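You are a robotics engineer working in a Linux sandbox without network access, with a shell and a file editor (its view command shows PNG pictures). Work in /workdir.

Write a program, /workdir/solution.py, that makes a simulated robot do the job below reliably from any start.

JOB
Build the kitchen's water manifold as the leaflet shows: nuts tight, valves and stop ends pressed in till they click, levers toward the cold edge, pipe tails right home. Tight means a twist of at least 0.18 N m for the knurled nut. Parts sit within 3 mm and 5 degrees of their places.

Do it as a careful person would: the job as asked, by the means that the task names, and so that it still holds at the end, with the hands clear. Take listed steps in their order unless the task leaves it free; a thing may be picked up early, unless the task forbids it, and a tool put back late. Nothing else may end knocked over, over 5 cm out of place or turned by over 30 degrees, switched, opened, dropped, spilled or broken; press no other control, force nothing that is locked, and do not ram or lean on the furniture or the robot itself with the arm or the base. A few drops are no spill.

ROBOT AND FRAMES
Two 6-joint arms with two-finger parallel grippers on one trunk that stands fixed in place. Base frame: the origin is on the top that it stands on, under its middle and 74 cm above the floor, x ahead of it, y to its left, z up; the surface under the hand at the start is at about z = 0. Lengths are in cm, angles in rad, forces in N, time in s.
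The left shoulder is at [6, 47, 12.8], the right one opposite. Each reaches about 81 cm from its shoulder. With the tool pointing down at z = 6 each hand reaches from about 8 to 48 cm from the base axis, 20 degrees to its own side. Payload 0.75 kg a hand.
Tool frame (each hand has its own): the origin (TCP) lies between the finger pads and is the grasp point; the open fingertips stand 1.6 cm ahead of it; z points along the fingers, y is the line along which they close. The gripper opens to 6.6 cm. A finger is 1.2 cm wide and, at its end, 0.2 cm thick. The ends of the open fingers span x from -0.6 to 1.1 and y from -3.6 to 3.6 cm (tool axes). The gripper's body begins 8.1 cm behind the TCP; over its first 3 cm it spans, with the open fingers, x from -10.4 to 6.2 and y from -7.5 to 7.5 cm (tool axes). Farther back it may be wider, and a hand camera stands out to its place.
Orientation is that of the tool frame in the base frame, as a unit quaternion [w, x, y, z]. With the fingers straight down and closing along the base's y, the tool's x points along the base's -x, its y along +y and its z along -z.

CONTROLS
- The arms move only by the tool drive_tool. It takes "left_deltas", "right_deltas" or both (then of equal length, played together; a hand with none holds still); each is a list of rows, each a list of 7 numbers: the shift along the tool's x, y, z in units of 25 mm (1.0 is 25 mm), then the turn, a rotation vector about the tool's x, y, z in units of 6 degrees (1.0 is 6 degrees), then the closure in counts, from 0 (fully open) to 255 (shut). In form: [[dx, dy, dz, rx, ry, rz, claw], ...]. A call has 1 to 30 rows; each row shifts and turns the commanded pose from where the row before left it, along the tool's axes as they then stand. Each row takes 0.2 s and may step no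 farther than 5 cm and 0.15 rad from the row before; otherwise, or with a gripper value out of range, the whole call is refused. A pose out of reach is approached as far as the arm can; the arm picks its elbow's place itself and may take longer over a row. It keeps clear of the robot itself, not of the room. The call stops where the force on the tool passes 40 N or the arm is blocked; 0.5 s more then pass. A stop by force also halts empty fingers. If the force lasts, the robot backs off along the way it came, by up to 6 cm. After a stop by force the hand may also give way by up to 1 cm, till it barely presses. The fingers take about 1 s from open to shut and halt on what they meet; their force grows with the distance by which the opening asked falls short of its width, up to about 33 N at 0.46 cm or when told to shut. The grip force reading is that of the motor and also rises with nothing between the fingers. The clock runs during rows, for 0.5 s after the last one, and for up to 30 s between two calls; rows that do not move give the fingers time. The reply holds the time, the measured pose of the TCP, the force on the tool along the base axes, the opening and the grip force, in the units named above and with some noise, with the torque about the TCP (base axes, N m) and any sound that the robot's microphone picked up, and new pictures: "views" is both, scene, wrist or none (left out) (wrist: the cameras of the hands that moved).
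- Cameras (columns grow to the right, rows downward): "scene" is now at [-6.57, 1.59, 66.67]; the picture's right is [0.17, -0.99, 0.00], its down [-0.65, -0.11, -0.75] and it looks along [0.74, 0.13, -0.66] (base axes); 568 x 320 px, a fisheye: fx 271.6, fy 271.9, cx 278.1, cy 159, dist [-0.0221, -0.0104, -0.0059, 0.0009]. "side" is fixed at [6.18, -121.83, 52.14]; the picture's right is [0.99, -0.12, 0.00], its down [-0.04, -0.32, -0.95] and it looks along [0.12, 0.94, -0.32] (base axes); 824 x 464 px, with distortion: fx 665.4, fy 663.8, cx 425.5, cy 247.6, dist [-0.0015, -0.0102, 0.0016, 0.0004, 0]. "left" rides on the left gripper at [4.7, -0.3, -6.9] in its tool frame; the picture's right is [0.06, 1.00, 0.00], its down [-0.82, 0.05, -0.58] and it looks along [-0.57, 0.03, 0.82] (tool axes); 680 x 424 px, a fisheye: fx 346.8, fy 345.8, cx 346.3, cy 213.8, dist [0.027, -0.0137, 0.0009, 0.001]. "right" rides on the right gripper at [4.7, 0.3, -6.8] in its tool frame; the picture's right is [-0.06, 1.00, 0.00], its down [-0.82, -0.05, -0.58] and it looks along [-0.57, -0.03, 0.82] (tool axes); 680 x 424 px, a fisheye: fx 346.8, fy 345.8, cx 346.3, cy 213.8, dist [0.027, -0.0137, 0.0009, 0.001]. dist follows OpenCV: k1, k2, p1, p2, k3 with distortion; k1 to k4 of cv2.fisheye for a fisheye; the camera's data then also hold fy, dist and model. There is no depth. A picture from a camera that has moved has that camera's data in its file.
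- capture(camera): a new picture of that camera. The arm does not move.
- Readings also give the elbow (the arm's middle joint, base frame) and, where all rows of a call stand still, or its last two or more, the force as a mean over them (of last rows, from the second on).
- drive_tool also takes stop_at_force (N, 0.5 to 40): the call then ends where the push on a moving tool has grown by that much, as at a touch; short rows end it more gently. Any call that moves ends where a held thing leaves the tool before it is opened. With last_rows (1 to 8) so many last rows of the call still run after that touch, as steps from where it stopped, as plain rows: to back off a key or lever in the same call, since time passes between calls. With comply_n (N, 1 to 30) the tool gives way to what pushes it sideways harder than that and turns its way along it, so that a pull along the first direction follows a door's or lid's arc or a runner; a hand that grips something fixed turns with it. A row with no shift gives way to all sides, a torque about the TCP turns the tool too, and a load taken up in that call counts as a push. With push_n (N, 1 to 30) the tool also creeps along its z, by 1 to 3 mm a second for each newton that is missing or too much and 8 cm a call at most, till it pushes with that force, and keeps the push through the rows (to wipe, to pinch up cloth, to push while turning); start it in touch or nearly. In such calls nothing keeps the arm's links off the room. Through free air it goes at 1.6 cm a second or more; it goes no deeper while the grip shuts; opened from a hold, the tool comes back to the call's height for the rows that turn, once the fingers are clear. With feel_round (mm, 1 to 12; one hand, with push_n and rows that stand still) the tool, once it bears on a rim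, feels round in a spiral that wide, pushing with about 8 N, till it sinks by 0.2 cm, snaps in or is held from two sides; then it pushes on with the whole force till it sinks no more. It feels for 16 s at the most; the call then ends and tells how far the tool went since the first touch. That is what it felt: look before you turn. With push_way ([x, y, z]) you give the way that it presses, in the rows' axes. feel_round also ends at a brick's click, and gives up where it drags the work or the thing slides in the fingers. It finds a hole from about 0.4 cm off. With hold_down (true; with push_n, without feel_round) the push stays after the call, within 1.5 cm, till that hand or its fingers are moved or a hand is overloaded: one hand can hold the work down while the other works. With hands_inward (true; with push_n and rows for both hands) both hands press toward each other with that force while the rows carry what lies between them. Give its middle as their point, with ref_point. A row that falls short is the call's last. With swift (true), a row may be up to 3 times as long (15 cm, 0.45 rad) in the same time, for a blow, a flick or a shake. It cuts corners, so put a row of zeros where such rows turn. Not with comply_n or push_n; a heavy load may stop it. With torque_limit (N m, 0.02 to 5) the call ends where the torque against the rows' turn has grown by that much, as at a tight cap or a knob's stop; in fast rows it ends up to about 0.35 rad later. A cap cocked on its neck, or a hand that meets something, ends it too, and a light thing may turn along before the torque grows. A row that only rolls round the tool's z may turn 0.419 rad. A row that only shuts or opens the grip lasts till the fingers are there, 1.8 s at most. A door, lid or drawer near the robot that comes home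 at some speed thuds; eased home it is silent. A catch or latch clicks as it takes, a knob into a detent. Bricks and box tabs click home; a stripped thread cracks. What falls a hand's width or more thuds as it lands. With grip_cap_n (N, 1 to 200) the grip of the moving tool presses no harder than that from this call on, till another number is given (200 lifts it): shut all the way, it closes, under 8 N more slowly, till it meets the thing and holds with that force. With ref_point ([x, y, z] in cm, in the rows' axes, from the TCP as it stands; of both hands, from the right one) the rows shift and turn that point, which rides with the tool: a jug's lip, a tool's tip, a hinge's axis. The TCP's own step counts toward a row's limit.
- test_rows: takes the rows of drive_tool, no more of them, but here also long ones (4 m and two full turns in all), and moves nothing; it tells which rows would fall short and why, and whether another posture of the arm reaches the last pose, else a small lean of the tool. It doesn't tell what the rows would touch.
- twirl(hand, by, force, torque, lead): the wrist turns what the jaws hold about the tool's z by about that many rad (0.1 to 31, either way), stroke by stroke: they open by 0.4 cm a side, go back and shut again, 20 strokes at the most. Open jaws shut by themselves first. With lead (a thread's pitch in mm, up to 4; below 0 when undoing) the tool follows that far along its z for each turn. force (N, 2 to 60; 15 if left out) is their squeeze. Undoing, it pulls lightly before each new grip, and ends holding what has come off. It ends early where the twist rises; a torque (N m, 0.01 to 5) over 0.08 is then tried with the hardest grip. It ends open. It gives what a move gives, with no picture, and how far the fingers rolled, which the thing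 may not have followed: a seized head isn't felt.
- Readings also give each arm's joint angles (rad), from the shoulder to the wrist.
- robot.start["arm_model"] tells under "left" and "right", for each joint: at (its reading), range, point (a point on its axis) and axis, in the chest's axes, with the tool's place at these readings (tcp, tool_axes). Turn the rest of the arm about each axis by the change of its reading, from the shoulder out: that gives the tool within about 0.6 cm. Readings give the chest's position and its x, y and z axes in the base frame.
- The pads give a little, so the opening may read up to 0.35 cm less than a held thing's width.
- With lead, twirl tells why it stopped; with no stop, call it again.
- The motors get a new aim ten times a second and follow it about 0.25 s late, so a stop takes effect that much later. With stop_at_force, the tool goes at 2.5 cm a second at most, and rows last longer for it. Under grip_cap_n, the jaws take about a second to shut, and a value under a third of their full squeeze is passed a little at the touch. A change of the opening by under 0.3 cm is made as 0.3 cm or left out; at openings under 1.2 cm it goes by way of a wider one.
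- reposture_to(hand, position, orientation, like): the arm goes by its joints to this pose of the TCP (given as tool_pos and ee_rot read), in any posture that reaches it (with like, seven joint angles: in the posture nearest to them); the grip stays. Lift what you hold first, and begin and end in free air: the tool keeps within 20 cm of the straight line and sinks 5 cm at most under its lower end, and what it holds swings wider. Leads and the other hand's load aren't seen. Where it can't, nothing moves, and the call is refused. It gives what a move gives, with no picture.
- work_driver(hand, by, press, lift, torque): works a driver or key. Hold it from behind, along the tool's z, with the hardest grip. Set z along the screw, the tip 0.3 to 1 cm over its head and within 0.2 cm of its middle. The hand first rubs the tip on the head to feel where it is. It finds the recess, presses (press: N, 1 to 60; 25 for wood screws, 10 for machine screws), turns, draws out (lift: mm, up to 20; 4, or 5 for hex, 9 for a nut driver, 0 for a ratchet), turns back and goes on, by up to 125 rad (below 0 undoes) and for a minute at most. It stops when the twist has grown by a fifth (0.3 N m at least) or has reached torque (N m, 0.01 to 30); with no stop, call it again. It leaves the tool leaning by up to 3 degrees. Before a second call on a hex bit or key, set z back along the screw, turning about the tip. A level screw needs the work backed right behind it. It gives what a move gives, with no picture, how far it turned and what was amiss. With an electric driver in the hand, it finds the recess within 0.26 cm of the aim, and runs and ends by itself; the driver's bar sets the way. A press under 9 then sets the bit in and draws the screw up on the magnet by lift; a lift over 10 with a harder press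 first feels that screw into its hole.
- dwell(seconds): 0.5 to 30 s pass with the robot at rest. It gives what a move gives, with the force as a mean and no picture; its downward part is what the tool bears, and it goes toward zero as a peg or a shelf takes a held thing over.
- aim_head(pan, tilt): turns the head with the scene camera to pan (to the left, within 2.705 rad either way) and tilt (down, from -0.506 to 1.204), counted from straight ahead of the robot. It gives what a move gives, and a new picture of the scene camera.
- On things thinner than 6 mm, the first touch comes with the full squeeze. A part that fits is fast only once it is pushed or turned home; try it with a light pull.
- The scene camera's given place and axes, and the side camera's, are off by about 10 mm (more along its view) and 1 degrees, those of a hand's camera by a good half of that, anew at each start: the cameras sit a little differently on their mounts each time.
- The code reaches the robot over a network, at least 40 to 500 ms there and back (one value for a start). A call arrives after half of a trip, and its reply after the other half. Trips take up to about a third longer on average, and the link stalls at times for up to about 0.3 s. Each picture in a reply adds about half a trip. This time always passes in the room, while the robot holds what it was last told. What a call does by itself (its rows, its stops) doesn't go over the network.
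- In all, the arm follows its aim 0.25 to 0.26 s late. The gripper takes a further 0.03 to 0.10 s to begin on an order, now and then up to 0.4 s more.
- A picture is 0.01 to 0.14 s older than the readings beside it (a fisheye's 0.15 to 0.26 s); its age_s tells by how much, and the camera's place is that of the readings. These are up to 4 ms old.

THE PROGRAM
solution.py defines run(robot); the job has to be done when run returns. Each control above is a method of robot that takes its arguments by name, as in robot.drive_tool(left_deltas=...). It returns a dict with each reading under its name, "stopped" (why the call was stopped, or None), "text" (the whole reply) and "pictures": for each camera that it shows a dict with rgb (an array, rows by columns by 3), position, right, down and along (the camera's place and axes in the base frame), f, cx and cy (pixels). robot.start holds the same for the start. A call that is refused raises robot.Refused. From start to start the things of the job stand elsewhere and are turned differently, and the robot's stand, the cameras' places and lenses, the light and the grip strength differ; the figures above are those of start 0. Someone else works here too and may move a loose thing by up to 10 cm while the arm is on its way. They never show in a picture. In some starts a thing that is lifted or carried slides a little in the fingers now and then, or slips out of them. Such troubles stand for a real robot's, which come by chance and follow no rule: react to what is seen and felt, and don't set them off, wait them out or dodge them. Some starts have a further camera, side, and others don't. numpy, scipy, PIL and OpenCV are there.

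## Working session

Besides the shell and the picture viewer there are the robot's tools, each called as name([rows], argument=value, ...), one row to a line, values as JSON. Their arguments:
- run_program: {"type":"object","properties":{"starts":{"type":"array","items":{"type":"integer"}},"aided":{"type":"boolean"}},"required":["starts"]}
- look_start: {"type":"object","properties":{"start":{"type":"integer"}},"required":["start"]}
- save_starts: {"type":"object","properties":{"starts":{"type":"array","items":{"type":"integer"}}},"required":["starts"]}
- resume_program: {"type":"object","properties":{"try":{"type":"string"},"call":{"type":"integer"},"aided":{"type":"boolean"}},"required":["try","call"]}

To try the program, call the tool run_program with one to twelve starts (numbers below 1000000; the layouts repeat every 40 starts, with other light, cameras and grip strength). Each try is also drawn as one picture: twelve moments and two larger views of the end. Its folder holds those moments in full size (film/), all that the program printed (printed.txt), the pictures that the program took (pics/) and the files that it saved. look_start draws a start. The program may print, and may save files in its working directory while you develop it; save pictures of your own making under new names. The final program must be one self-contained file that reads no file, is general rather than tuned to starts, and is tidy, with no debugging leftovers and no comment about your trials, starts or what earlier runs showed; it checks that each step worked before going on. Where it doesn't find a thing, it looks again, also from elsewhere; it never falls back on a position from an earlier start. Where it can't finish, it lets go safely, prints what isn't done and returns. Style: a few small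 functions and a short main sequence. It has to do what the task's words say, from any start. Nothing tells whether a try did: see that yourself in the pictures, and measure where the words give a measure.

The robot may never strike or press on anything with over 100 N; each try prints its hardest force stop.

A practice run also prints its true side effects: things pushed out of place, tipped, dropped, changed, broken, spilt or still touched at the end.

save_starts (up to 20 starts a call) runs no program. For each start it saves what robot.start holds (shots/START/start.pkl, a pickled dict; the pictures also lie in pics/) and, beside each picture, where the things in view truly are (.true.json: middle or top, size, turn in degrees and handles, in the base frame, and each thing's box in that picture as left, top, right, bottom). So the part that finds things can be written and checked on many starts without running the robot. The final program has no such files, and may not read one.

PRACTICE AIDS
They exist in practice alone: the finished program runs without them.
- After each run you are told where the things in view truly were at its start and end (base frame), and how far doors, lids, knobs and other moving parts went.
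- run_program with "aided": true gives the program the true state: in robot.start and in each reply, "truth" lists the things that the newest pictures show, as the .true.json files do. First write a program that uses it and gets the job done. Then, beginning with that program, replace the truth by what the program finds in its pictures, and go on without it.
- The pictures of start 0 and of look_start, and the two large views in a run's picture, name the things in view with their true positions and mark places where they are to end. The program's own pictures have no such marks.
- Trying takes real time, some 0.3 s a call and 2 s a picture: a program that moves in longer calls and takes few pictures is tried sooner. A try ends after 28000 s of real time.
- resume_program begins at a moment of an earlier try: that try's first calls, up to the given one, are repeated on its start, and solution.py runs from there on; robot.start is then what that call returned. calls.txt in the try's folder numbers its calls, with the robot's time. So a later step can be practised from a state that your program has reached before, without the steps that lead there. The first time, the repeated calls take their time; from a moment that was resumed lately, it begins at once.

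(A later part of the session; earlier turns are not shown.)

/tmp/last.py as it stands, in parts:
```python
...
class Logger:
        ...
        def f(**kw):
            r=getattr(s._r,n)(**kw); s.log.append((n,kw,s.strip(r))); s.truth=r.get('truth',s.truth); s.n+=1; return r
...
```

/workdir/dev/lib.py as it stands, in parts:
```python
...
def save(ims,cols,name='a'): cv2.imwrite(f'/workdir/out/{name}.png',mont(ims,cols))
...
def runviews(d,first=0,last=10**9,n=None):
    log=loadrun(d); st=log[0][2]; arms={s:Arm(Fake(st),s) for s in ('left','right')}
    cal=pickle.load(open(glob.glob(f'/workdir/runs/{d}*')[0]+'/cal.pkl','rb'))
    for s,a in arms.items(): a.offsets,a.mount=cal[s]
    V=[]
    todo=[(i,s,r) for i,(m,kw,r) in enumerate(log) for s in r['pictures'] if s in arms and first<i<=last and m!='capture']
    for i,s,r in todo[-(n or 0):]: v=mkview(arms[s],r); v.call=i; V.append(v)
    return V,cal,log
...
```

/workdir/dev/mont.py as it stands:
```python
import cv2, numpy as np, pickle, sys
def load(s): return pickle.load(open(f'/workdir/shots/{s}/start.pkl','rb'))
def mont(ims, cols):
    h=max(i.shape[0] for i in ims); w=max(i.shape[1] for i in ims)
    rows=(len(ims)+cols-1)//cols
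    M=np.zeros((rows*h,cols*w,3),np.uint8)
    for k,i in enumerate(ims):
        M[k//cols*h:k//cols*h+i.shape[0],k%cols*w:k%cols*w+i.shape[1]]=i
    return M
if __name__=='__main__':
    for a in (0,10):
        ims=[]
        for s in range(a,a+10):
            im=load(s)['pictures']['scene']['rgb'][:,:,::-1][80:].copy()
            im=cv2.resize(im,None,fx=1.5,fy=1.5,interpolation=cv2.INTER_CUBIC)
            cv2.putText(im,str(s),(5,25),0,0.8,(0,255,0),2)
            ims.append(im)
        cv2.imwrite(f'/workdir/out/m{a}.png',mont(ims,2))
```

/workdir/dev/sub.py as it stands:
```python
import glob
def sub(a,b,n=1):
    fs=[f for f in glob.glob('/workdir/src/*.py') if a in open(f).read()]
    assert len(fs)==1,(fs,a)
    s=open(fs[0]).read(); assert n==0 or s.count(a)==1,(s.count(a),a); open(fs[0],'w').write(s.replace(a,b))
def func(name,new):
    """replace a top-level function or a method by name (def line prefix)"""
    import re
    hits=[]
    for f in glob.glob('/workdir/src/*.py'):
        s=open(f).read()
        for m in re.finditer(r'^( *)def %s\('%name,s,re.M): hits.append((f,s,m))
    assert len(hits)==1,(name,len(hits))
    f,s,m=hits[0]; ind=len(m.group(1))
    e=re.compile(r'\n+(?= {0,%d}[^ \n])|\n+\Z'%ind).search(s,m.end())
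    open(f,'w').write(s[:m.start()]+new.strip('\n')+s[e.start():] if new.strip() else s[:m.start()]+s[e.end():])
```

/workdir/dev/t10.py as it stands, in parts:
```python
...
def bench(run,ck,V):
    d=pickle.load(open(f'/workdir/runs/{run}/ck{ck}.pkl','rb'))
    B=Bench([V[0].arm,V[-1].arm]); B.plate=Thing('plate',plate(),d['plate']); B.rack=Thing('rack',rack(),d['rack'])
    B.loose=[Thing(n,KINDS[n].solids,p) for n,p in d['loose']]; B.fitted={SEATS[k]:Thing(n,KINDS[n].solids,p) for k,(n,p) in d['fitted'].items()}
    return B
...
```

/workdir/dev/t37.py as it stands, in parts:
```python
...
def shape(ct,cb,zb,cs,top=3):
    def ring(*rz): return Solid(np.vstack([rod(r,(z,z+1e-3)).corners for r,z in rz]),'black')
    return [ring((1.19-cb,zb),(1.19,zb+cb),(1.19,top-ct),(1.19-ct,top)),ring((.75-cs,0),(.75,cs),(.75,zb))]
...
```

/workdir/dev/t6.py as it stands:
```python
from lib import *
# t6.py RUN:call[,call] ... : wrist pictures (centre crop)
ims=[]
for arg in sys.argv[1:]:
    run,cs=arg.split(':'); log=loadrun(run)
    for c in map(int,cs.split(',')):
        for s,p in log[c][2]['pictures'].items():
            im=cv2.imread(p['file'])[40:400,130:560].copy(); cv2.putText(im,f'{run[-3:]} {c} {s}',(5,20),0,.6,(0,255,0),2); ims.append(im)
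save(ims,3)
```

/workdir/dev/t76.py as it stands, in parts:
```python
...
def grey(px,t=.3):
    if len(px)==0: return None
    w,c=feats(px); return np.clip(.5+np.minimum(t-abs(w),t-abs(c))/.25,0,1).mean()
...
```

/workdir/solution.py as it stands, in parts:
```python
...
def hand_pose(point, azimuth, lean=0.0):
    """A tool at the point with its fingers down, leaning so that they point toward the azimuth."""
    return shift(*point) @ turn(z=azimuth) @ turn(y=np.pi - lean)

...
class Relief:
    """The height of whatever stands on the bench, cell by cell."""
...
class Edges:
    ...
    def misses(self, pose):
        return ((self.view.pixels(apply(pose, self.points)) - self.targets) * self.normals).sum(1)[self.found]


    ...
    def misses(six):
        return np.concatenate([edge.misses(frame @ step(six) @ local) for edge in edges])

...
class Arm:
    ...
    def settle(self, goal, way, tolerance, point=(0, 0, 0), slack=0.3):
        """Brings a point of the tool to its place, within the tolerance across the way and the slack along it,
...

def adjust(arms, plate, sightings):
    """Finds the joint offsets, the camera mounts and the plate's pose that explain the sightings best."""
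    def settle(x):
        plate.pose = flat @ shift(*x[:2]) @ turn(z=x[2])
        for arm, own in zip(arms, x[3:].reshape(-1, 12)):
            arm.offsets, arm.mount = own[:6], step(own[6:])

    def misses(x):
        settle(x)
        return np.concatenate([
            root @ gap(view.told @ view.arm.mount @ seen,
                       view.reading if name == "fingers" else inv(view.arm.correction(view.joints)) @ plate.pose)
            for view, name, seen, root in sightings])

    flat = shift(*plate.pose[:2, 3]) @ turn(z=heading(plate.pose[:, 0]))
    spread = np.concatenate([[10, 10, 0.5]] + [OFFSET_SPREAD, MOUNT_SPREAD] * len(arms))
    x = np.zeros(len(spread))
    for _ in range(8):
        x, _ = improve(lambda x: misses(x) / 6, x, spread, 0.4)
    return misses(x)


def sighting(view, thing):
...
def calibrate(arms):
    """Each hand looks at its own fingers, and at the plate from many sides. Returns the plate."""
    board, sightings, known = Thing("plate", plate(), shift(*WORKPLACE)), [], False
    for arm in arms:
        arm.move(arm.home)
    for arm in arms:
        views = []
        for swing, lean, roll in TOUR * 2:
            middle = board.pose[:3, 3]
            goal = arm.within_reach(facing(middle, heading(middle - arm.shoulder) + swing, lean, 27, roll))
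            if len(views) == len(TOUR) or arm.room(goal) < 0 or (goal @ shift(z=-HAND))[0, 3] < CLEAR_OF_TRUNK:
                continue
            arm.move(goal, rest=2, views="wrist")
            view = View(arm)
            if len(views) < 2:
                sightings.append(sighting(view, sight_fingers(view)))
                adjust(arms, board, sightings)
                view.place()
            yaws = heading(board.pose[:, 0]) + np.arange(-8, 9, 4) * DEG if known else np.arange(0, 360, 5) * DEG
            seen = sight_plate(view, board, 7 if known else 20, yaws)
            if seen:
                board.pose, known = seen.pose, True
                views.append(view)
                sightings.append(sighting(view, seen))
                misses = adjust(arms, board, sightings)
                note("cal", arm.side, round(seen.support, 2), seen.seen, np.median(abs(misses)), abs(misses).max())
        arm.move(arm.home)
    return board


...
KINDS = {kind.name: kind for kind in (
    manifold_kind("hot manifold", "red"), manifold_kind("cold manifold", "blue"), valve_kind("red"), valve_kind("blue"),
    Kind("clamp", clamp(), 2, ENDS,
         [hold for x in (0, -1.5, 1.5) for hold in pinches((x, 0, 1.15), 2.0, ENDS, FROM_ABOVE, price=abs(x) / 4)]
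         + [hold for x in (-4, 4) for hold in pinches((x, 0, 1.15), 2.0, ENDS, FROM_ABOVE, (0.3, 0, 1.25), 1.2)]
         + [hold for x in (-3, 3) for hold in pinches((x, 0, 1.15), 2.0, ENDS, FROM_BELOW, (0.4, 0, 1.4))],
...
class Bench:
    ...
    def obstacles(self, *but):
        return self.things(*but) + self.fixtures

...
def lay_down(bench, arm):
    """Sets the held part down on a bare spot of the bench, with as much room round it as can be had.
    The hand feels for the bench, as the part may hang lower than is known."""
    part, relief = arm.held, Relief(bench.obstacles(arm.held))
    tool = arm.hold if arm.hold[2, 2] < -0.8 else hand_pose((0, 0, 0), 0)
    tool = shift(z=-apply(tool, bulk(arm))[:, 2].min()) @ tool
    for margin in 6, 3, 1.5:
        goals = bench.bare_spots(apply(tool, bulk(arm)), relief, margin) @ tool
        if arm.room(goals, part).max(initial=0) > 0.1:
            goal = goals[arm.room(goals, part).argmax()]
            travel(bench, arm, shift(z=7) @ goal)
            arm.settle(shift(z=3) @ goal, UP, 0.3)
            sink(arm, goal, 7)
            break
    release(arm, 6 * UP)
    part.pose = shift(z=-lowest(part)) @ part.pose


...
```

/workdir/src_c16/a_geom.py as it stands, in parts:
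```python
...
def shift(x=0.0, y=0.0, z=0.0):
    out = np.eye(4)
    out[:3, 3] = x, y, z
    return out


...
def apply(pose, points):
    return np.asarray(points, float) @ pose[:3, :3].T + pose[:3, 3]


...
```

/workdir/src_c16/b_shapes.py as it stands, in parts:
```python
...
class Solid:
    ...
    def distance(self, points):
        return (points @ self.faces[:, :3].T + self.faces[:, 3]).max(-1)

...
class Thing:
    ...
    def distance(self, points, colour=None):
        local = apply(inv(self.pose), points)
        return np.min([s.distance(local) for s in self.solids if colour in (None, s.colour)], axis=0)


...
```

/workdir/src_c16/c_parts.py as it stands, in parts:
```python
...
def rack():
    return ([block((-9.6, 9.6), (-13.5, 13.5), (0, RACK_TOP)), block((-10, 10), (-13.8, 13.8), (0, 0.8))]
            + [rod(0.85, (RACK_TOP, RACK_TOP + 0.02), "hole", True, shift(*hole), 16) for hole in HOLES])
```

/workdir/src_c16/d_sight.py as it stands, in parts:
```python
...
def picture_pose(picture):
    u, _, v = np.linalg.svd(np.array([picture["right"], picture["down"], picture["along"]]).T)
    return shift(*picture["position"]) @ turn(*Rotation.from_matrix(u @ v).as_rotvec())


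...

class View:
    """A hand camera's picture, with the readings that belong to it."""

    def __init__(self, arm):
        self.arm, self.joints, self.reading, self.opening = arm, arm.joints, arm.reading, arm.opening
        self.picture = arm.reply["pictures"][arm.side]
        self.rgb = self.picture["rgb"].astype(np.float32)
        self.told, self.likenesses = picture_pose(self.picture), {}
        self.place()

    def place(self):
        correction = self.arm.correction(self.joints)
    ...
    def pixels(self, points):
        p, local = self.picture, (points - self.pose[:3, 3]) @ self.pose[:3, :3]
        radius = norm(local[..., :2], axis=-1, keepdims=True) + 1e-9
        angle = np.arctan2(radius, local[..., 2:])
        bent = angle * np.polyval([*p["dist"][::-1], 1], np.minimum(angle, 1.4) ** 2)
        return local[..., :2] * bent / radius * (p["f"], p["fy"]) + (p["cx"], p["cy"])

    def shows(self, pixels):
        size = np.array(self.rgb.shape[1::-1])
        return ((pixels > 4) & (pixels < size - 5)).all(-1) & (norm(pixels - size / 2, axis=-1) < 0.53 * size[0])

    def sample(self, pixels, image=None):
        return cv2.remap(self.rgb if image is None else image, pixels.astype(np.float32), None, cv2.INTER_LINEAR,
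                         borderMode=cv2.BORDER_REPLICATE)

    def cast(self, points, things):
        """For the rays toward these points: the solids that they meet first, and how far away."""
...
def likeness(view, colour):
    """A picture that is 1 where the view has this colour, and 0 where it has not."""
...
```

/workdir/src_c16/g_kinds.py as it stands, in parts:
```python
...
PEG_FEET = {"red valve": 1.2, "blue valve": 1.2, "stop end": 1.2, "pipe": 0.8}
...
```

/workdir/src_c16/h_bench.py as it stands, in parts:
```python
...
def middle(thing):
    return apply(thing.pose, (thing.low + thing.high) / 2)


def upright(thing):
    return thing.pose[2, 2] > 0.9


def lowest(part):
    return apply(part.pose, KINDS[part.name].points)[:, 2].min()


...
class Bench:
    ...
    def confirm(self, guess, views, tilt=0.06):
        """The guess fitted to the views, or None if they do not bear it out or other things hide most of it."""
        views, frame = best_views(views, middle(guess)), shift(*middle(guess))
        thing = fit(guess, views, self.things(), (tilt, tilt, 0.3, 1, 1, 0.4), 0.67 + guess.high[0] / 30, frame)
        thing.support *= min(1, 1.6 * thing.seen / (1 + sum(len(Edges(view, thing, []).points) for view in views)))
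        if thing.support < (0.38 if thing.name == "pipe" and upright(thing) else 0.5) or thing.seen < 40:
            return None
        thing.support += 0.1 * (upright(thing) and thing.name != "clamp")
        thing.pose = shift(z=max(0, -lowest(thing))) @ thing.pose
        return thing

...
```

```bash
cd /workdir/dev; cat t10.py | head -12; cat > t91.py <<'EOF'
from t42 import *
import lib
lib.note=lambda *a:None
run=sys.argv[1]; c=int(sys.argv[2])
W=runviews(run,0,c,15)[0]; ims=[]
for v in W[8:12]:
    ims+= [v.rgb[:,:,::-1].astype(np.uint8), np.repeat((likeness(v,'copper')*255).astype(np.uint8)[...,None],3,2)]
save([cv2.resize(i,None,fx=.7,fy=.7) for i in ims[:6]],2)
EOF
python3 t91.py 043_start323 66; grep -E "^66 +cand pipe" ../runs/043_start323/notes.txt | head
```

```text
from lib import *
import lib,time
rng=np.random.default_rng(0)
def bench(run,ck,V):
    d=pickle.load(open(f'/workdir/runs/{run}/ck{ck}.pkl','rb'))
    B=Bench([V[0].arm,V[-1].arm]); B.plate=Thing('plate',plate(),d['plate']); B.rack=Thing('rack',rack(),d['rack'])
    B.loose=[Thing(n,KINDS[n].solids,p) for n,p in d['loose']]; B.fitted={SEATS[k]:Thing(n,KINDS[n].solids,p) for k,(n,p) in d['fitted'].items()}
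    return B
def test(B,v):
    p=apply(v.tool,(0,0,9)); 
    for part in sorted(B.loose,key=lambda t:norm(middle(t)-p))[:(5 if v.arm.side=='right' else 1)]:
        give=(0.02, 0.02, 0.2, 0.6, 0.6, 0.12); O=B.things(part)
66    cand pipe 0.54 131 [33.1  24.86  1.91] [-0.    1.    0.04] [-1.   -0.   -0.01]
66    cand pipe 0.53 133 [33.11 26.7   1.97] [0.02 1.   0.01] [-1.    0.02 -0.01]
```

View /workdir/out/a.png

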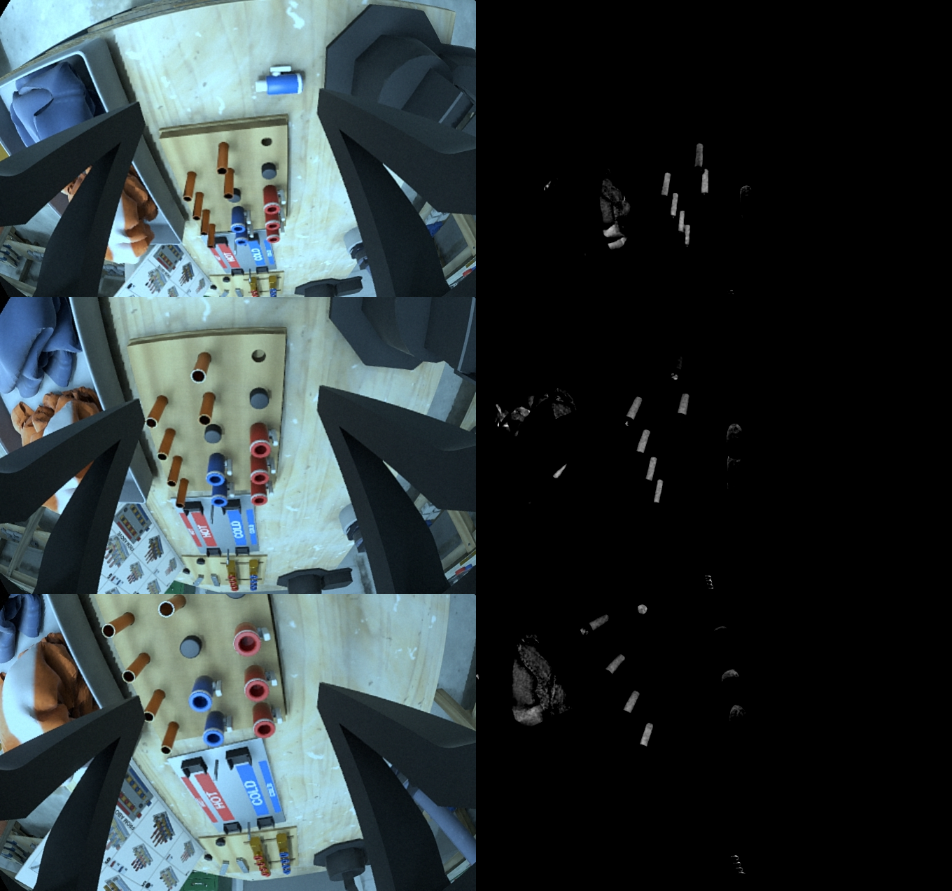

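```bash
cd /workdir/dev; cat > t92.py <<'EOF'
from t42 import *
import lib
lib.note=lambda *a:None
def lr(c): c=np.log(c+15); return np.array([c[0]-c[1],c[2]-c[1]])
rows=[]
for d in sorted(glob.glob('/workdir/runs/03[269]_*')+glob.glob('/workdir/runs/043_*')):
    run=d.split('/')[-1]
    try:
        c=[int(l.split()[0]) for l in open(d+'/notes.txt') if 'SURVEY' in l][0]
        W,cal,log=runviews(run,0,c,15)
        ck=min(int(f.split('ck')[-1][:-4]) for f in glob.glob(d+'/ck*.pkl')); B=bench(run,ck,W)
    except Exception as e: print(run,'skip'); continue
    R=[v for v in W if v.arm.side=='right']
    fing=np.median([np.median(v.rgb[250:400][v.clear[250:400]==0][::20],0) for v in R],0)
    wp=apply(cal['plate'],[(x,y,.8) for x in range(-8,9,2) for y in (-1.8,1.8,6,-6)])
    def samp(P):
        out=[]
        for v in R:
            px=v.pixels(P[None]); ok=v.sample(px,v.clear)[0]>.9; out+=list(v.sample(px)[0][ok])
        return np.array(out)
    white=np.median(samp(wp),0)
    cop=np.median(samp(apply(B.rack.pose,[(6.4,y,z) for y in (-5.4,0,5.4,10.8) for z in (4,5,6)])),0)
    wood=np.median(samp(apply(B.rack.pose,[(x,y,2.5) for y in (-8,-2.7,2.7,8) for x in (-3.2,3.2)])),0)
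    med=np.median([np.median(v.rgb[v.clear>0][::30],0) for v in R],0)
    rows.append(np.r_[lr(fing),lr(white),lr(cop),lr(wood),lr(med)]); print(run,fing,white,rows[-1],flush=True)
A=np.array(rows); np.save('/tmp/cast.npy',A); print('mean',A.mean(0),'\nstd',A.std(0))
for k,n in (0,'fing'),(2,'white'),(8,'median'): print(n,'copper',(A[:,4:6]-A[:,k:k+2]).std(0),'wood',(A[:,6:8]-A[:,k:k+2]).std(0))
EOF
OMP_NUM_THREADS=1 timeout 280 python3 t92.py 2>&1 | cut -c1-140 | tail -52
```

```text
032_start226 [25. 23. 21.] [194.46 195.44 198.44] [ 0.05 -0.05 -0.    0.01  0.7  -0.76  0.19 -0.27  0.15 -0.13]
032_start227 [28. 26. 22.] [126.82 122.41 123.1 ] [ 0.05 -0.1   0.03  0.01  0.69 -0.8   0.2  -0.33  0.18 -0.18]
032_start228 [33. 29. 25.] [199.53 194.69 186.22] [ 0.09 -0.1   0.02 -0.04  0.74 -0.82  0.23 -0.35  0.21 -0.21]
032_start230 [30. 27. 24.] [167.48 155.42 156.53] [ 0.07 -0.07  0.07  0.01  0.7  -0.8   0.21 -0.33  0.16 -0.19]
032_start232 [31. 30. 28.] [193.09 201.42 208.38] [ 0.02 -0.05 -0.04  0.03  0.67 -0.69  0.15 -0.25  0.07 -0.13]
032_start233 [29. 27. 24.] [167.49 149.28 156.73] [ 0.05 -0.07  0.11  0.04  0.71 -0.81  0.19 -0.33  0.09 -0.19]
032_start235 [29. 27. 24.] [160.56 127.16 134.47] [ 0.05 -0.07  0.21  0.05  0.71 -0.77  0.2  -0.32  0.17 -0.21]
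032_start236 [29. 28. 26.] [162.97 161.99 175.82] [ 0.02 -0.05  0.01  0.08  0.68 -0.72  0.22 -0.25  0.14 -0.16]
032_start237 [33. 30. 27.] [185.31 177.   175.99] [ 0.06 -0.07  0.04 -0.01  0.68 -0.76  0.17 -0.32  0.15 -0.18]
032_start238 [25. 25. 23.] [157.   154.05 165.99] [ 0.   -0.05  0.02  0.07  0.65 -0.72  0.15 -0.28  0.1  -0.09]
032_start239 [38. 36. 36.] [188.36 183.72 206.8 ] [ 0.04  0.    0.02  0.11  0.68 -0.69  0.17 -0.2   0.1  -0.09]
036_start242 [31. 30. 27.] [141.08 139.12 159.29] [ 0.02 -0.07  0.01  0.12  0.67 -0.73  0.17 -0.3   0.14 -0.2 ]
036_start250 [32. 31. 30.] [160.65 173.28 180.31] [ 0.02 -0.02 -0.07  0.04  0.65 -0.75  0.14 -0.25  0.11 -0.14]
036_start259 [35. 32. 30.] [182.57 170.63 180.59] [ 0.06 -0.04  0.06  0.05  0.7  -0.76  0.19 -0.3   0.16 -0.13]
036_start260 [32. 29. 26.] [171.23 160.51 164.33] [ 0.07 -0.07  0.06  0.02  0.72 -0.77  0.22 -0.31  0.16 -0.13]
036_start261 [33. 31. 28.] [184.22 182.56 184.82] [ 0.04 -0.07  0.01  0.01  0.69 -0.78  0.17 -0.3   0.14 -0.19]
036_start262 [33. 30. 26.] [192.47 189.56 184.61] [ 0.06 -0.09  0.01 -0.02  0.71 -0.8   0.18 -0.31  0.15 -0.22]
036_start263 [29. 26. 23.] [171.4  160.17 153.67] [ 0.07 -0.08  0.06 -0.04  0.73 -0.83  0.23 -0.36  0.21 -0.22]
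036_start266 [44. 41. 38.] [219.16 222.21 230.54] [ 0.05 -0.06 -0.01  0.03  0.7  -0.76  0.19 -0.26  0.13 -0.13]
036_start268 [30. 27. 25.] [157.7  157.11 157.18] [ 0.07 -0.05  0.    0.    0.7  -0.76  0.19 -0.29  0.14 -0.2 ]
036_start270 [30. 29. 26.] [171.49 165.59 169.  ] [ 0.02 -0.07  0.03  0.02  0.7  -0.75  0.18 -0.31  0.15 -0.15]
036_start273 [31. 33. 33.] [173.34 174.17 202.  ] [-0.04  0.   -0.    0.14  0.6  -0.69  0.08 -0.22  0.05 -0.12]
036_start274 [30. 28. 26.] [187.94 183.79 183.37] [ 0.05 -0.05  0.02 -0.    0.67 -0.75  0.16 -0.28  0.13 -0.11]
039_start282 [34. 31. 27.] [174.59 164.45 179.1 ] [ 0.06 -0.09  0.05  0.08  0.71 -0.81  0.2  -0.35  0.14 -0.25]
039_start284 [40. 36. 35.] [195.13 188.72 205.13] [ 0.08 -0.02  0.03  0.08  0.69 -0.72  0.18 -0.26  0.14 -0.15]
039_start290 [36. 32. 30.] [192.75 190.49 191.13] [ 0.08 -0.04  0.01  0.    0.72 -0.78  0.21 -0.26  0.17 -0.16]
039_start296 [41.  36.5 32. ] [208.56 197.55 205.47] [ 0.08 -0.09  0.05  0.04  0.73 -0.81  0.22 -0.33  0.16 -0.18]
039_start299 [29. 28. 26.] [156.36 151.06 159.87] [ 0.02 -0.05  0.03  0.05  0.68 -0.75  0.18 -0.3   0.13 -0.17]
039_start300 [26. 26. 25.] [160.99 154.43 179.12] [ 0.   -0.02  0.04  0.14  0.64 -0.67  0.15 -0.22  0.08 -0.11]
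039_start301 [36. 34. 32.] [201.1  203.17 216.  ] [ 0.04 -0.04 -0.01  0.06  0.68 -0.75  0.18 -0.28  0.11 -0.15]
039_start302 [39. 36. 31.] [186.78 181.23 184.53] [ 0.06 -0.1   0.03  0.02  0.71 -0.79  0.18 -0.32  0.16 -0.17]
039_start305 [29. 26. 23.] [159.41 138.95 144.97] [ 0.07 -0.08  0.12  0.04  0.71 -0.81  0.21 -0.34  0.16 -0.22]
039_start309 [30. 28. 26.] [178.73 179.68 185.03] [ 0.05 -0.05 -0.    0.03  0.69 -0.73  0.19 -0.29  0.15 -0.16]
039_start310 [44. 39. 33.] [222.71 219.69 218.26] [ 0.09 -0.12  0.01 -0.01  0.72 -0.82  0.21 -0.31  0.18 -0.21]
039_start314 [28. 26. 23.] [176.08 172.56 171.95] [ 0.05 -0.08  0.02 -0.    0.69 -0.82  0.19 -0.35  0.12 -0.24]
043_start320 skip
043_start321 [35. 31. 27.] [168.05 148.39 155.47] [ 0.08 -0.09  0.11  0.04  0.73 -0.8   0.23 -0.37  0.2  -0.27]
043_start323 [25. 34. 39.] [151.87 205.11 241.79] [-0.2   0.1  -0.28  0.15  0.41 -0.61 -0.11 -0.12 -0.15 -0.02]
043_start325 [38. 35. 32.] [185.39 159.83 172.25] [ 0.06 -0.06  0.14  0.07  0.71 -0.79  0.19 -0.29  0.14 -0.16]
043_start326 [24. 26. 25.] [143.69 151.12 162.61] [-0.05 -0.02 -0.05  0.07  0.61 -0.75  0.12 -0.25  0.05 -0.12]
043_start327 [26. 26. 26.] [130.8  134.18 151.11] [ 0.    0.   -0.02  0.11  0.63 -0.71  0.14 -0.25  0.1  -0.12]
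043_start328 [40. 35. 29.] [181.1  170.19 159.38] [ 0.1  -0.13  0.06 -0.06  0.76 -0.82  0.24 -0.36  0.19 -0.22]
043_start329 skip
043_start331 skip
043_start332 [41. 37. 33.] [210.   197.7  205.75] [ 0.07 -0.08  0.06  0.04  0.71 -0.76  0.2  -0.31  0.15 -0.16]
043_start333 [28. 25. 22.] [167.99 156.84 157.18] [ 0.07 -0.08  0.06  0.    0.7  -0.78  0.2  -0.31  0.16 -0.21]
043_start335 [38. 37. 35.] [182.88 178.25 180.88] [ 0.02 -0.04  0.02  0.01  0.66 -0.73  0.15 -0.28  0.13 -0.2 ]
mean [ 0.04 -0.06  0.03  0.04  0.68 -0.76  0.18 -0.29  0.13 -0.17] 
std [0.05 0.04 0.07 0.05 0.05 0.05 0.05 0.05 0.06 0.05]
fing copper [0.01 0.02] wood [0.02 0.02]
white copper [0.04 0.03] wood [0.04 0.04]
median copper [0.02 0.03] wood [0.02 0.02]
```

```bash
cd /workdir/dev; cat > t93.py <<'EOF'
from lib import *
import os
out=[]
for f in sorted(glob.glob('/workdir/shots/*/pics/000_[lr]*.png')+glob.glob('/workdir/runs/0*/pics/000_[lr]*.png')):
    im=cv2.imread(f)[:,:,::-1].astype(float); p=np.vstack([im[270:340,30:130].reshape(-1,3),im[270:340,-110:-30].reshape(-1,3)]); m=p.mean(0)
    out.append((np.log(m[0]/m[1]),np.log(m[2]/m[1]),m[1],np.median(im[...,1]),f.split('/')[3]+f[-9:-4]))
seen={}
for o in out: seen[(o[4].split('start')[-1])]=o
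out=list(seen.values()); A=np.array([o[:4] for o in out]); print(len(A),np.percentile(A,(0,2,10,50,90,98,100),axis=0))
for o in out:
    if abs(o[0]-np.median(A[:,0]))>.14 or abs(o[1]-np.median(A[:,1]))>.14: print(np.array(o[:4]),o[4])
for run in '043_start323','043_start328':
    V=runviews(run,0,900,120)[0]
    for s in 'left','right':
        C=[]
        for v in V:
            if v.arm.side==s:
                m=(v.clear==0)&v.shows(np.indices(v.rgb.shape[:2])[::-1].transpose(1,2,0)); p=v.rgb[m]; p=p[p.sum(1)<np.percentile(p.sum(1),80)].mean(0); C.append([*np.log(p[[0,2]]/p[1]),p[1]])
        print(run,s,len(C),np.mean(C,0),np.std(C,0),np.min(C,0),np.max(C,0))
EOF
OMP_NUM_THREADS=1 timeout 280 python3 t93.py
```

```text
266 [[ -0.3   -0.26  22.74  53.  ]
 [ -0.05  -0.21  31.88  87.3 ]
 [  0.01  -0.16  36.47  99.5 ]
 [  0.08  -0.1   56.8  122.  ]
 [  0.18  -0.04  87.78 149.5 ]
 [  0.25   0.   108.61 167.7 ]
 [  0.38   0.11 116.93 184.  ]]
[  0.26  -0.22  33.07 109.  ] 027_start50_left
[ -0.07  -0.01  53.5  102.  ] 030_start140right
[  0.24  -0.22  62.18 105.  ] 032_start227_left
[  0.24  -0.16  50.74 113.  ] 032_start228_left
[ -0.1   -0.11  66.43 141.  ] 032_start236_left
[  0.27  -0.22  47.   110.  ] 036_start250_left
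[  0.23  -0.19  58.93 112.  ] 039_start305_left
[ -0.3    0.11  81.67 131.  ] 043_start323right
[  0.25  -0.23  45.63 123.  ] 043_start326_left
[  0.3   -0.21  39.82 107.  ] 043_start333_left
[  0.29  -0.2   51.85 110.  ] 16_left
[  0.24  -0.13  49.56 132.  ] 31_left
[  0.38  -0.26  57.77 110.  ] 37_left
043_start323 left 49 [ 0.15 -0.13 36.27] [0.01 0.02 3.07] [ 0.13 -0.19 28.36] [ 0.19 -0.1  44.49]
043_start323 right 71 [-0.32  0.12 31.42] [0.02 0.02 4.02] [-0.36  0.09 23.01] [-0.27  0.16 49.11]
043_start328 left 65 [ 0.03 -0.11 30.87] [0.02 0.02 3.3 ] [-0.   -0.17 23.7 ] [ 0.07 -0.08 36.67]
043_start328 right 55 [ 0.18 -0.21 31.67] [0.02 0.02 3.2 ] [ 0.15 -0.25 22.98] [ 0.25 -0.18 38.22]
```

```bash
cd /workdir/dev; cat > _e.py <<'EOF'
from sub import *
sub('''        self.told, self.likenesses = picture_pose(self.picture), {}
        self.place()
''','''        self.told, self.likenesses = picture_pose(self.picture), {}
        self.place()
        self.rgb = balanced(self.rgb, np.median(self.rgb[self.clear == 0], 0) + 0.1)
''')
sub('''class View:''','''def balanced(rgb, grey):
    """The picture without a strong colour cast, given how the grey fingers look in it. Glare stays white."""
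    cast = np.log(grey / grey[1] / np.float32([1.08, 1, 0.9]))
    return np.clip(rgb * np.exp(np.clip(cast, -0.06, 0.06) - cast), 3 * rgb - 510, 255)


class View:''')
sub('''        thing.pose = shift(z=max(0, -lowest(thing))) @ thing.pose
''','''        in_rack = upright(thing) and self.rack.distance(middle(thing) * (1, 1, 0)) < 0.1
        thing.pose = shift(z=max(0, in_rack * PEG_FEET.get(thing.name, 0) - lowest(thing))) @ thing.pose
''')
EOF
python3 _e.py; export OMP_NUM_THREADS=1; (timeout 400 python3 t42.py -v 043_start323:f 2>&1 | grep -E "cand pipe|043|Error" | cut -c1-200 > /tmp/o1.txt; timeout 200 python3 t42.py 043_start326:f 043_start333:f 2>&1 | cut -c1-200 >> /tmp/o1.txt) & 
for s in 328 332; do echo == $s; grep -B14 -A10 "MISHAP the blue valve has slid" ../runs/043_start$s/notes.txt | grep -vE "settle|checkp|travel" | cut -c1-150; done; echo == 327; grep -E "STOP|MISHAP" ../runs/043_start327/notes.txt | cut -c1-150; echo == 323;  grep -B12 "MISHAP the plate is not" ../runs/043_start323/notes.txt | cut -c1-150; wait; cat /tmp/o1.txt
```

```text
== 328
677   lower 0.0 [-0.03 -0.34 -0.05  1.06  0.69  0.25] [0.5 0.5 5.3] 
678   lower 0.0 [ 0.   -0.32  0.    0.59  0.43  0.14] [0.9 1.3 5.6] 
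679   lower 0.0 [ 0.05 -0.31  0.06  0.08  0.2  -0.01] [1.1 0.5 5.4] 
680   lower 0.0 [-0.05 -0.23 -0.02 -0.35 -0.1  -0.13] [2.  1.2 8.3] 
681   lower 0.0 [-0.31  0.01  0.11 -0.74 -0.36 -0.11] [ 2.8  0.1 10.5] 
684 plan blue valve 4.23 right lean 31.95 [22.26  5.63  4.12] False
687   spot blue valve 0.5 140 [ 2.44  0.32 -1.3   0.06 -0.03 -0.15]
687   lever 0.47 1.26 0.4
692   gripped 2.5 [-0.09  0.18 -0.31  0.06  0.07  0.03] [-0.06  0.24 -0.04  0.02  0.07  0.12] [ 1.1 -2.1  7.4]
695   held 0.69 195 [-0.3  14.82  0.86 -0.26 -0.    0.45]
695   lever 0.4 0.0 0.4
695 MISHAP the blue valve has slid in the fingers 
699 plan blue valve 11.0 right lean True True False
703   lower 0.0 [ 0.42 -0.26 -0.16  1.23  1.36  1.61] [1.  0.8 4.6] 
704   lower 0.0 [ 0.39 -0.31 -0.02  0.93  1.03  1.2 ] [0.1 0.3 5.6] 
705   lower 0.0 [-0.03 -0.1  -0.09  0.56  0.73  0.81] [1.1 0.3 4. ] 
706   lower 0.0 [-0.11 -0.01 -0.18  0.28  0.48  0.4 ] [-0.2  1.   5.8] 
707   lower 0.0 [-0.08 -0.14 -0.19 -0.    0.19 -0.03] [0.1 0.3 5.1] 
== 332
575   lower 0.0 [ 0.02 -0.12 -0.3   0.44  0.39  0.08] [2.  0.1 4.4] 
576   lower 0.0 [-0.05 -0.03 -0.33 -0.09  0.04  0.  ] [ 1.3 -0.6  4.5] 
577   lower 0.0 [-0.14  0.32 -0.32 -0.57 -0.19  0.03] [ 3.6 -0.9  9.4] 
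578   lower 0.0 [-0.2   0.41 -0.34 -0.95 -0.42 -0.07] [ 3.7 -0.4 10.4] 
581 plan blue valve 6.11 right lean 32.0 [ 19.6  -11.95   1.2 ] False
584   spot blue valve 0.47 137 [ 1.39 -0.55 -2.07  0.1  -0.04 -0.08]
584   lever 0.4 0.0 0.4
591   gripped 2.48 [ 0.18 -0.05 -0.07  0.06  0.01  0.07] [ 0.16  0.17 -0.04  0.05  0.03  0.18] [-1.1 -1.4  5.3]
595   held 0.65 201 [-0.48 15.35  1.22 -0.32  0.01  0.43]
595   lever 0.4 0.0 0.4
595 MISHAP the blue valve has slid in the fingers 
599 plan blue valve 11.0 right lean True True False
603   lower 0.0 [ 0.07 -0.26 -0.41  1.06  1.27  1.43] [ 0.  -0.6  2.9] 
604   lower 0.0 [ 0.23 -0.42 -0.44  0.79  0.94  0.99] [1.3 0.2 4.3] 
605   lower 0.0 [ 0.14 -0.34 -0.46  0.47  0.62  0.6 ] [ 1.3 -0.1  5. ] 
606   lower 0.0 [ 0.28 -0.36 -0.41  0.12  0.28  0.16] [ 1.6 -1.   4.7] 
607   lower 0.0 [-0.27  0.06 -0.5  -0.22 -0.1   0.05] [3.2 0.8 9.1] 
== 327
277   STOP stopped in row 22 (left hand): the torque grew by the amount asked; th [40.08 11.92  6.66]
284   STOP stopped in row 3 (left hand): the torque grew by the amount asked; the [40.2  12.    6.66]
375   STOP stopped in row 4 (left hand): the torque grew by the amount asked; the [18.94 14.65  6.91]
387   STOP stopped in row 2 (left hand): the torque grew by the amount asked; the [18.8  14.56  6.84]
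565   STOP stopped in row 2 (right hand): the force on the tool passed its limit  [22.88 16.59 12.56]
590   STOP stopped in row 2 (right hand): the force on the tool passed its limit  [22.56 17.14 12.61]
595 MISHAP the red valve is not home 
727   STOP stopped in row 2 (right hand): the force on the tool passed its limit  [31.46  8.65 12.48]
742   STOP stopped in row 2 (right hand): the force on the tool passed its limit  [31.63  8.63 12.46]
747 MISHAP the blue valve is not home 
858   STOP stopped in row 2 (right hand): the force on the tool passed its limit  [26.68  9.18  9.48]
1245 MISHAP the pipe has slid in the fingers 
== 323
1555   lower 0.0 [0.35 0.48 0.21 0.02 0.01 1.75] [  7.2 -14.3   3. ] 
1556   lower 0.0 [0.36 0.48 0.24 0.04 0.01 1.44] [  7.5 -15.2   3.8] 
1557   lower 0.0 [0.36 0.48 0.27 0.03 0.03 1.17] [  7.5 -13.2   4.2] 
1558   lower 0.0 [0.36 0.47 0.29 0.04 0.01 0.85] [  7.7 -14.2   3.4] 
1559   lower 0.0 [0.36 0.47 0.32 0.04 0.01 0.59] [  7.5 -11.7   3.4] 
1560   lower 0.0 [0.36 0.48 0.12 0.04 0.   0.46] [ 5.3 -9.5  0.4] 
1561   lower 0.0 [0.36 0.48 0.13 0.02 0.01 0.47] [ 5.9 -9.   2.9] 
1562   lower 0.0 [0.49 0.57 0.16 0.02 0.   0.17] [  7.5 -11.6   4.4] 
1563   lower 0.0 [0.65 0.78 0.07 0.   0.01 0.17] [  7.2 -11.6   8.9] 
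1564   held 0.77 101 [ 0.05  0.35  0.02  0.01 -0.02  0.02]
1565   poke 19.0 [-0.07  0.12  0.04] [ 4.5 -9.1 23.3] False held
1569   locate plate 0.19 907 [ 0.01 -0.06 -1.53  0.04 -0.15 -0.1 ] [ 0.03 -0.13]
1569 MISHAP the plate is not where it was 
   cand pipe 1.0222222222222224 85 [ 38.06 -17.64   4.33] [-0.  0.  1.] [ 0.16  0.99 -0.  ]
   cand pipe 1.012087912087912 86 [ 30.96 -39.05   4.44] [ 0. -0.  1.] [0.25 0.97 0.  ]
   cand pipe 1.0036144578313253 78 [ 37.86 -23.04   4.37] [-0.  0.  1.] [ 0.22  0.98 -0.  ]
   cand pipe 0.9791208791208791 86 [ 37.71 -28.41   4.37] [ 0. -0.  1.] [-0.35  0.94  0.  ]
   cand pipe 0.9777777777777777 85 [ 37.53 -33.85   4.41] [0.   0.01 1.  ] [-0.22  0.98 -0.01]
   cand red valve 0.9565217391304348 225 [ 24.71 -17.25   4.21] [-0.01  0.01  1.  ] [ 1.   -0.04  0.01]
   cand pipe 0.9409090909090909 83 [ 31.14 -33.68   4.39] [0.   0.01 1.  ] [-0.08  1.   -0.01]
   cand pipe 0.5441176470588235 131 [33.11 24.85  1.89] [-0.    1.    0.04] [-1.    0.   -0.01]
   cand pipe 0.5289855072463768 133 [33.13 26.47  1.91] [0.01 1.   0.02] [-1.    0.01 -0.01]
043_start323 66 47s was {'pipe': 6} now {} [('nut', [42.6, 20.1, 1.5], np.float64(0.66), np.float64(1.0)), ('CLAMP WRONG', [39.5, 41.1, 1.5], 0), ('CLAMP WRONG', [46.2, 42.1, 1.5], 0)]
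043_start326 66 46s was {} now {} []
043_start333 66 46s was {} now {} []
```

```bash
cd /workdir/dev; grep -E "^66 +cand clamp" ../runs/043_start323/notes.txt | head -4 | cut -c1-120; grep -E "plan clamp|spot clamp" ../runs/043_start323/notes.txt | cut -c1-120;  for s in 328 332; do echo == $s; grep -E "plan blue|spot blue|MISHAP|SURVEY|replan|offered|RESULT blue" ../runs/043_start$s/notes.txt | cut -c1-150; done; python3 t6.py 043_start328:665,666,667,687,695 043_start332:562,563,564,565,584,595
```

```text
66    cand clamp 0.96 186 [47.34 40.78  1.91] [0.01 0.04 1.  ] [-0.91  0.41 -0.  ]
66    cand clamp 0.95 200 [40.68 39.96  1.96] [-0.02 -0.01  1.  ] [-1.    0.02 -0.02]
66    cand clamp 0.87 159 [39.75  4.34  1.07] [0.33 0.03 0.94] [-0.94 -0.03  0.33]
66    cand clamp 0.8 205 [47.65 40.6   2.23] [ 0.01 -0.09 -1.  ] [ 0.9  -0.43  0.05]
141 plan clamp 0.07 left lean 0.15 [33.71 13.65  3.06] False
144   spot clamp 0.94 108 [ 0.31  0.66 -0.12  0.16  0.08 -0.22]
172 plan clamp 2.1 left lean 0.0 [17.13 -2.74  0.  ] False
175   spot clamp 0.94 111 [ 1.16 -0.16  1.3   0.25  0.06 -0.19]
196 plan clamp 0.03 right lean 0.32 [34.65 -7.94  3.03] False
201   spot clamp 0.91 108 [-0.64  0.4  -0.35 -0.1   0.27 -0.11]
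== 328
65 SURVEY missing {}
426   offered 0.72 151 [ 0.09 -1.35  0.94  0.29  0.12  0.54]
466 plan blue valve 1.41 left lean 16.25 [22.13 15.17  4.19] False
469   spot blue valve 0.7 131 [-0.82 -0.59  1.4  -0.25  0.02  0.13]
502 RESULT blue valve -7.2 -4.0 0.69 130 [ 2.14  0.4  -0.83 -0.11 -0.1   0.58]
515 RESULT blue valve -7.2 -4.0 0.8 118 [ 0.78  0.56 -0.74 -0.12 -0.08  0.33]
518 RESULT blue valve -7.2 -4.0 0.71 135 [ 0.67  0.37 -0.82 -0.09 -0.09  0.29]
550 plan blue valve 1.03 right lean 16.3 [22.18 10.44  4.18] False
553   spot blue valve 0.7 128 [ 1.68 -0.    0.82  0.01  0.03  0.04]
585 RESULT blue valve -2.4 -4.0 0.75 122 [ 1.48  0.77  2.22  0.06 -0.16  0.48]
604 RESULT blue valve -2.4 -4.0 0.74 112 [ 2.07  0.55  2.43 -0.01 -0.11  0.27]
607 RESULT blue valve -2.4 -4.0 0.72 129 [ 2.49  0.56  3.82  0.   -0.08  0.29]
607 plan blue valve 0.09 left lean 0.44 [22.17 10.39  4.16] False
612   spot blue valve 0.61 103 [-0.14  0.58  0.06  0.01  0.13  0.01]
625 RESULT blue valve -2.4 -4.0 0.64 102 [ 0.08 -0.15  0.4  -0.02  0.02  0.23]
628 RESULT blue valve -2.4 -4.0 0.71 140 [-0.57 -0.16 -1.3  -0.01 -0.11  0.31]
663 plan blue valve 13.13 right lean True True False
666   spot blue valve 0.79 106 [-0.27  0.42  0.18 -0.1  -0.1   0.1 ]
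684 plan blue valve 4.23 right lean 31.95 [22.26  5.63  4.12] False
687   spot blue valve 0.5 140 [ 2.44  0.32 -1.3   0.06 -0.03 -0.15]
695 MISHAP the blue valve has slid in the fingers 
699 plan blue valve 11.0 right lean True True False
713 plan blue valve 1.79 right lean 23.95 [22.26  5.63  4.12] False
716   spot blue valve 0.28 136 [ 0.21 -0.08  6.12  0.2  -0.1  -0.02]
716 MISHAP the blue valve is not where it was 
774 SURVEY missing {}
774 plan blue valve 3.61 right lean 27.26 [22.  0. 22.] True
777   spot blue valve 0.81 148 [-1.85 -0.19 -0.07 -0.13  0.02  0.  ]
791   offered 0.73 152 [ 0.49 -0.68  2.15  0.1  -0.19  0.36]
803 plan blue valve 0.75 left lean 8.13 [22.15  5.59  4.17] False
830 RESULT blue valve 2.4 -4.0 0.77 111 [-0.46 -0.71 -1.19  0.07 -0.05  0.25]
833 RESULT blue valve 2.4 -4.0 0.65 143 [-0.5  -0.91 -1.18  0.09 -0.13  0.36]
== 332
66 SURVEY missing {}
484 plan blue valve 0.38 right lean 0.15 [29.1   3.94  4.4 ] False
487   spot blue valve 0.78 110 [ 0.67  1.43  0.28 -0.07  0.04  0.11]
516 RESULT blue valve 2.4 -4.0 0.78 99 [ 0.75 -0.02  0.93  0.    0.08  0.12]
520 RESULT blue valve 2.4 -4.0 0.75 133 [ 0.26 -0.45  1.22 -0.02 -0.06  0.15]
520 plan blue valve 0.08 right lean 0.2 [24.35  2.96  4.3 ] False
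523   spot blue valve 0.76 109 [ 1.83  0.43  1.64 -0.06  0.05  0.17]
554 RESULT blue valve -2.4 -4.0 0.89 95 [-0.57  0.57 -0.1  -0.06 -0.04  0.2 ]
557 RESULT blue valve -2.4 -4.0 0.73 131 [-0.8   0.35  0.31 -0.04 -0.05  0.15]
557 plan blue valve 11.56 right lean True True False
560   spot blue valve 0.91 118 [-1.06  0.06 -0.23 -0.07 -0.    0.13]
581 plan blue valve 6.11 right lean 32.0 [ 19.6  -11.95   1.2 ] False
584   spot blue valve 0.47 137 [ 1.39 -0.55 -2.07  0.1  -0.04 -0.08]
595 MISHAP the blue valve has slid in the fingers 
599 plan blue valve 11.0 right lean True True False
612 plan blue valve 2.67 right lean 7.78 [19.67  1.95  4.31] False
615   spot blue valve 0.22 88 [-0.17  0.16  4.55  0.67  0.01 -0.02]
615 MISHAP the blue valve is not where it was 
672 SURVEY missing {}
672 plan blue valve 4.41 right lean 41.31 [32.  0. 22.] True
675   spot blue valve 0.79 146 [-1.17 -0.64 -0.01 -0.1  -0.02  0.07]
686   offered 0.76 138 [-0.26 -1.64 -0.59 -0.14 -0.13  0.4 ]
701 plan blue valve 0.55 left lean 0.24 [19.7   2.04  4.29] False
730 RESULT blue valve -7.2 -4.0 0.85 96 [-0.18  0.28  0.07 -0.   -0.    0.14]
736 RESULT blue valve -7.2 -4.0 0.76 132 [-0.77  0.21  0.7   0.01 -0.08  0.16]
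```

View /workdir/out/a.png

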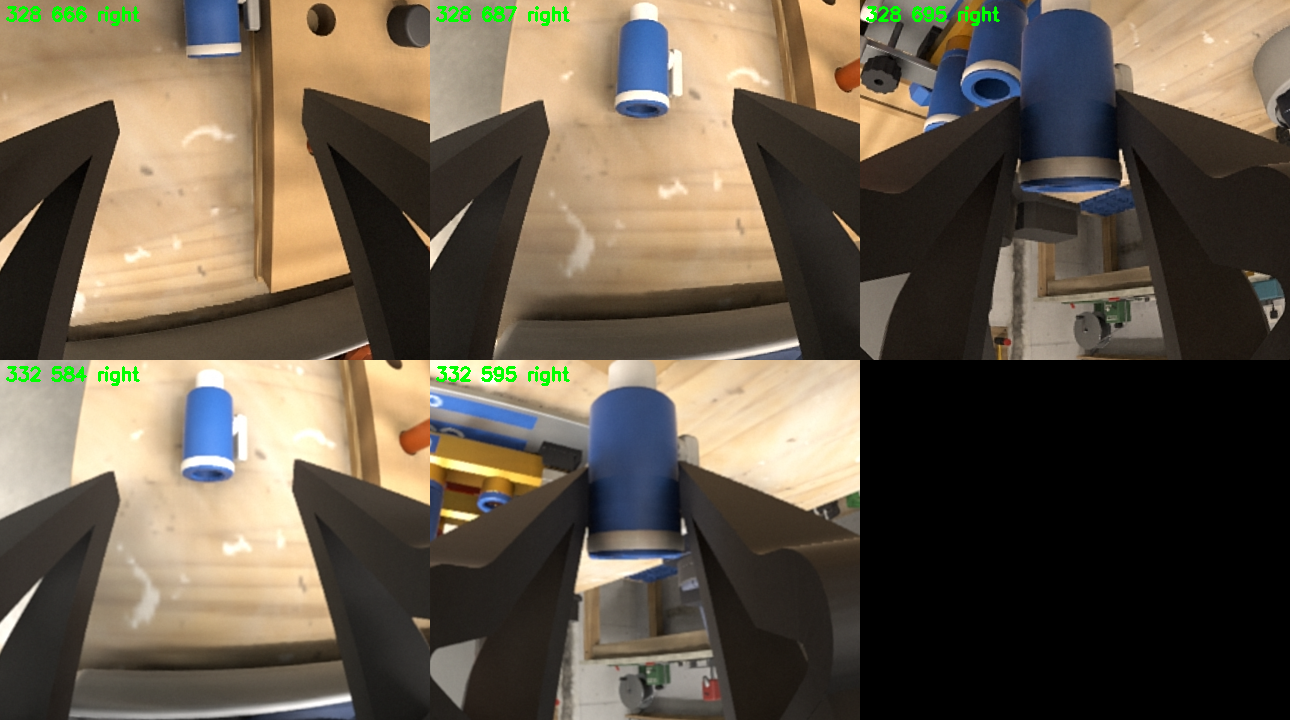

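```bash
cd /workdir/dev; cat > _e.py <<'EOF'
from sub import *
sub('''    part, relief = arm.held, Relief(bench.obstacles(arm.held))
    tool = arm.hold if arm.hold[2, 2] < -0.8 else hand_pose((0, 0, 0), 0)
    tool = shift''','''    part, kind, relief = arm.held, KINDS[arm.held.name], Relief(bench.obstacles(arm.held))
    tool = min((rest @ spin @ arm.hold for rest, _, _ in kind.rests for spin in kind.symmetry), key=lambda tool: tool[2, 2])
    tool = tool if tool[2, 2] < -0.7 else hand_pose((0, 0, 0), 0)
    tool = shift''')
sub('''    """Sets the held part down on a bare spot of the bench, with as much room round it as can be had.
    The hand feels''','''    """Sets the held part down in a way that it can rest, on a bare spot of the bench with as much room as can be had.
    The hand feels''')
EOF
python3 _e.py; cat > final.py <<'EOF'
"""builds the tidy /workdir/solution.py from src"""
import glob,re,ast,builtins
s=''.join(open(f).read() for f in sorted(glob.glob('/workdir/src/*.py')))
s=re.sub(r'^ *(note|checkpoint|calibrated)\(.*\n','',s,flags=re.M)
for a,b in [(' as why:',':'),('                misses = adjust(arms','                adjust(arms'),('0.4)\n    return misses(x)\n','0.4)\n    settle(x)\n')]:
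    assert s.count(a)==1,a; s=s.replace(a,b)
s=re.sub(r'\n+(# -{20,} .*)\n+',r'\n\n\n\1\n\n',s)
s=re.sub(r'\n{4,}','\n\n\n',s)
t=ast.parse(s)
names=[n for n in ast.walk(t) if isinstance(n,ast.Name)]; loads={n.id for n in names if isinstance(n.ctx,ast.Load)}|{n.attr for n in ast.walk(t) if isinstance(n,ast.Attribute) and isinstance(n.ctx,ast.Load)}
defs={n.id for n in names if isinstance(n.ctx,ast.Store)}|{n.name for n in ast.walk(t) if isinstance(n,(ast.FunctionDef,ast.ClassDef,ast.ExceptHandler)) and n.name}|{a.asname or a.name for n in ast.walk(t) if isinstance(n,(ast.Import,ast.ImportFrom)) for a in n.names}|{n.arg for n in ast.walk(t) if isinstance(n,ast.arg)}
print('undefined',{n.id for n in names if isinstance(n.ctx,ast.Load)}-defs-set(dir(builtins)))
print('unused',(defs|{n.attr for n in ast.walk(t) if isinstance(n,ast.Attribute) and isinstance(n.ctx,ast.Store)})-loads)
for f in ast.walk(t):
    if isinstance(f,ast.FunctionDef):
        N=[n for n in ast.walk(f) if isinstance(n,ast.Name)]; u=({n.id for n in N if isinstance(n.ctx,ast.Store)}|{a.arg for a in f.args.args})-{n.id for n in N if isinstance(n.ctx,ast.Load)}-{'_','self'}
        if u: print('unused in',f.name,u)
print(len(s.splitlines()),'lines, longest',max(map(len,s.splitlines())))
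open('/workdir/solution.py','w').write(s)
EOF
python3 final.py; awk 'length>125{print FILENAME":"FNR": "length}' ../solution.py | tr '\n' ' '; grep -nE "note|checkpoint|traceback|pickle|open\(" ../solution.py
```

```text
undefined set()
unused {'_', '__init__'}
1881 lines, longest 133
../solution.py:248: 128 ../solution.py:259: 132 ../solution.py:490: 127 ../solution.py:693: 127 ../solution.py:929: 127 ../solution.py:1015: 128 ../solution.py:1066: 133 ../solution.py:1152: 126 ../solution.py:1235: 131 ../solution.py:1361: 126 ../solution.py:1381: 128 ../solution.py:1435: 127 
```

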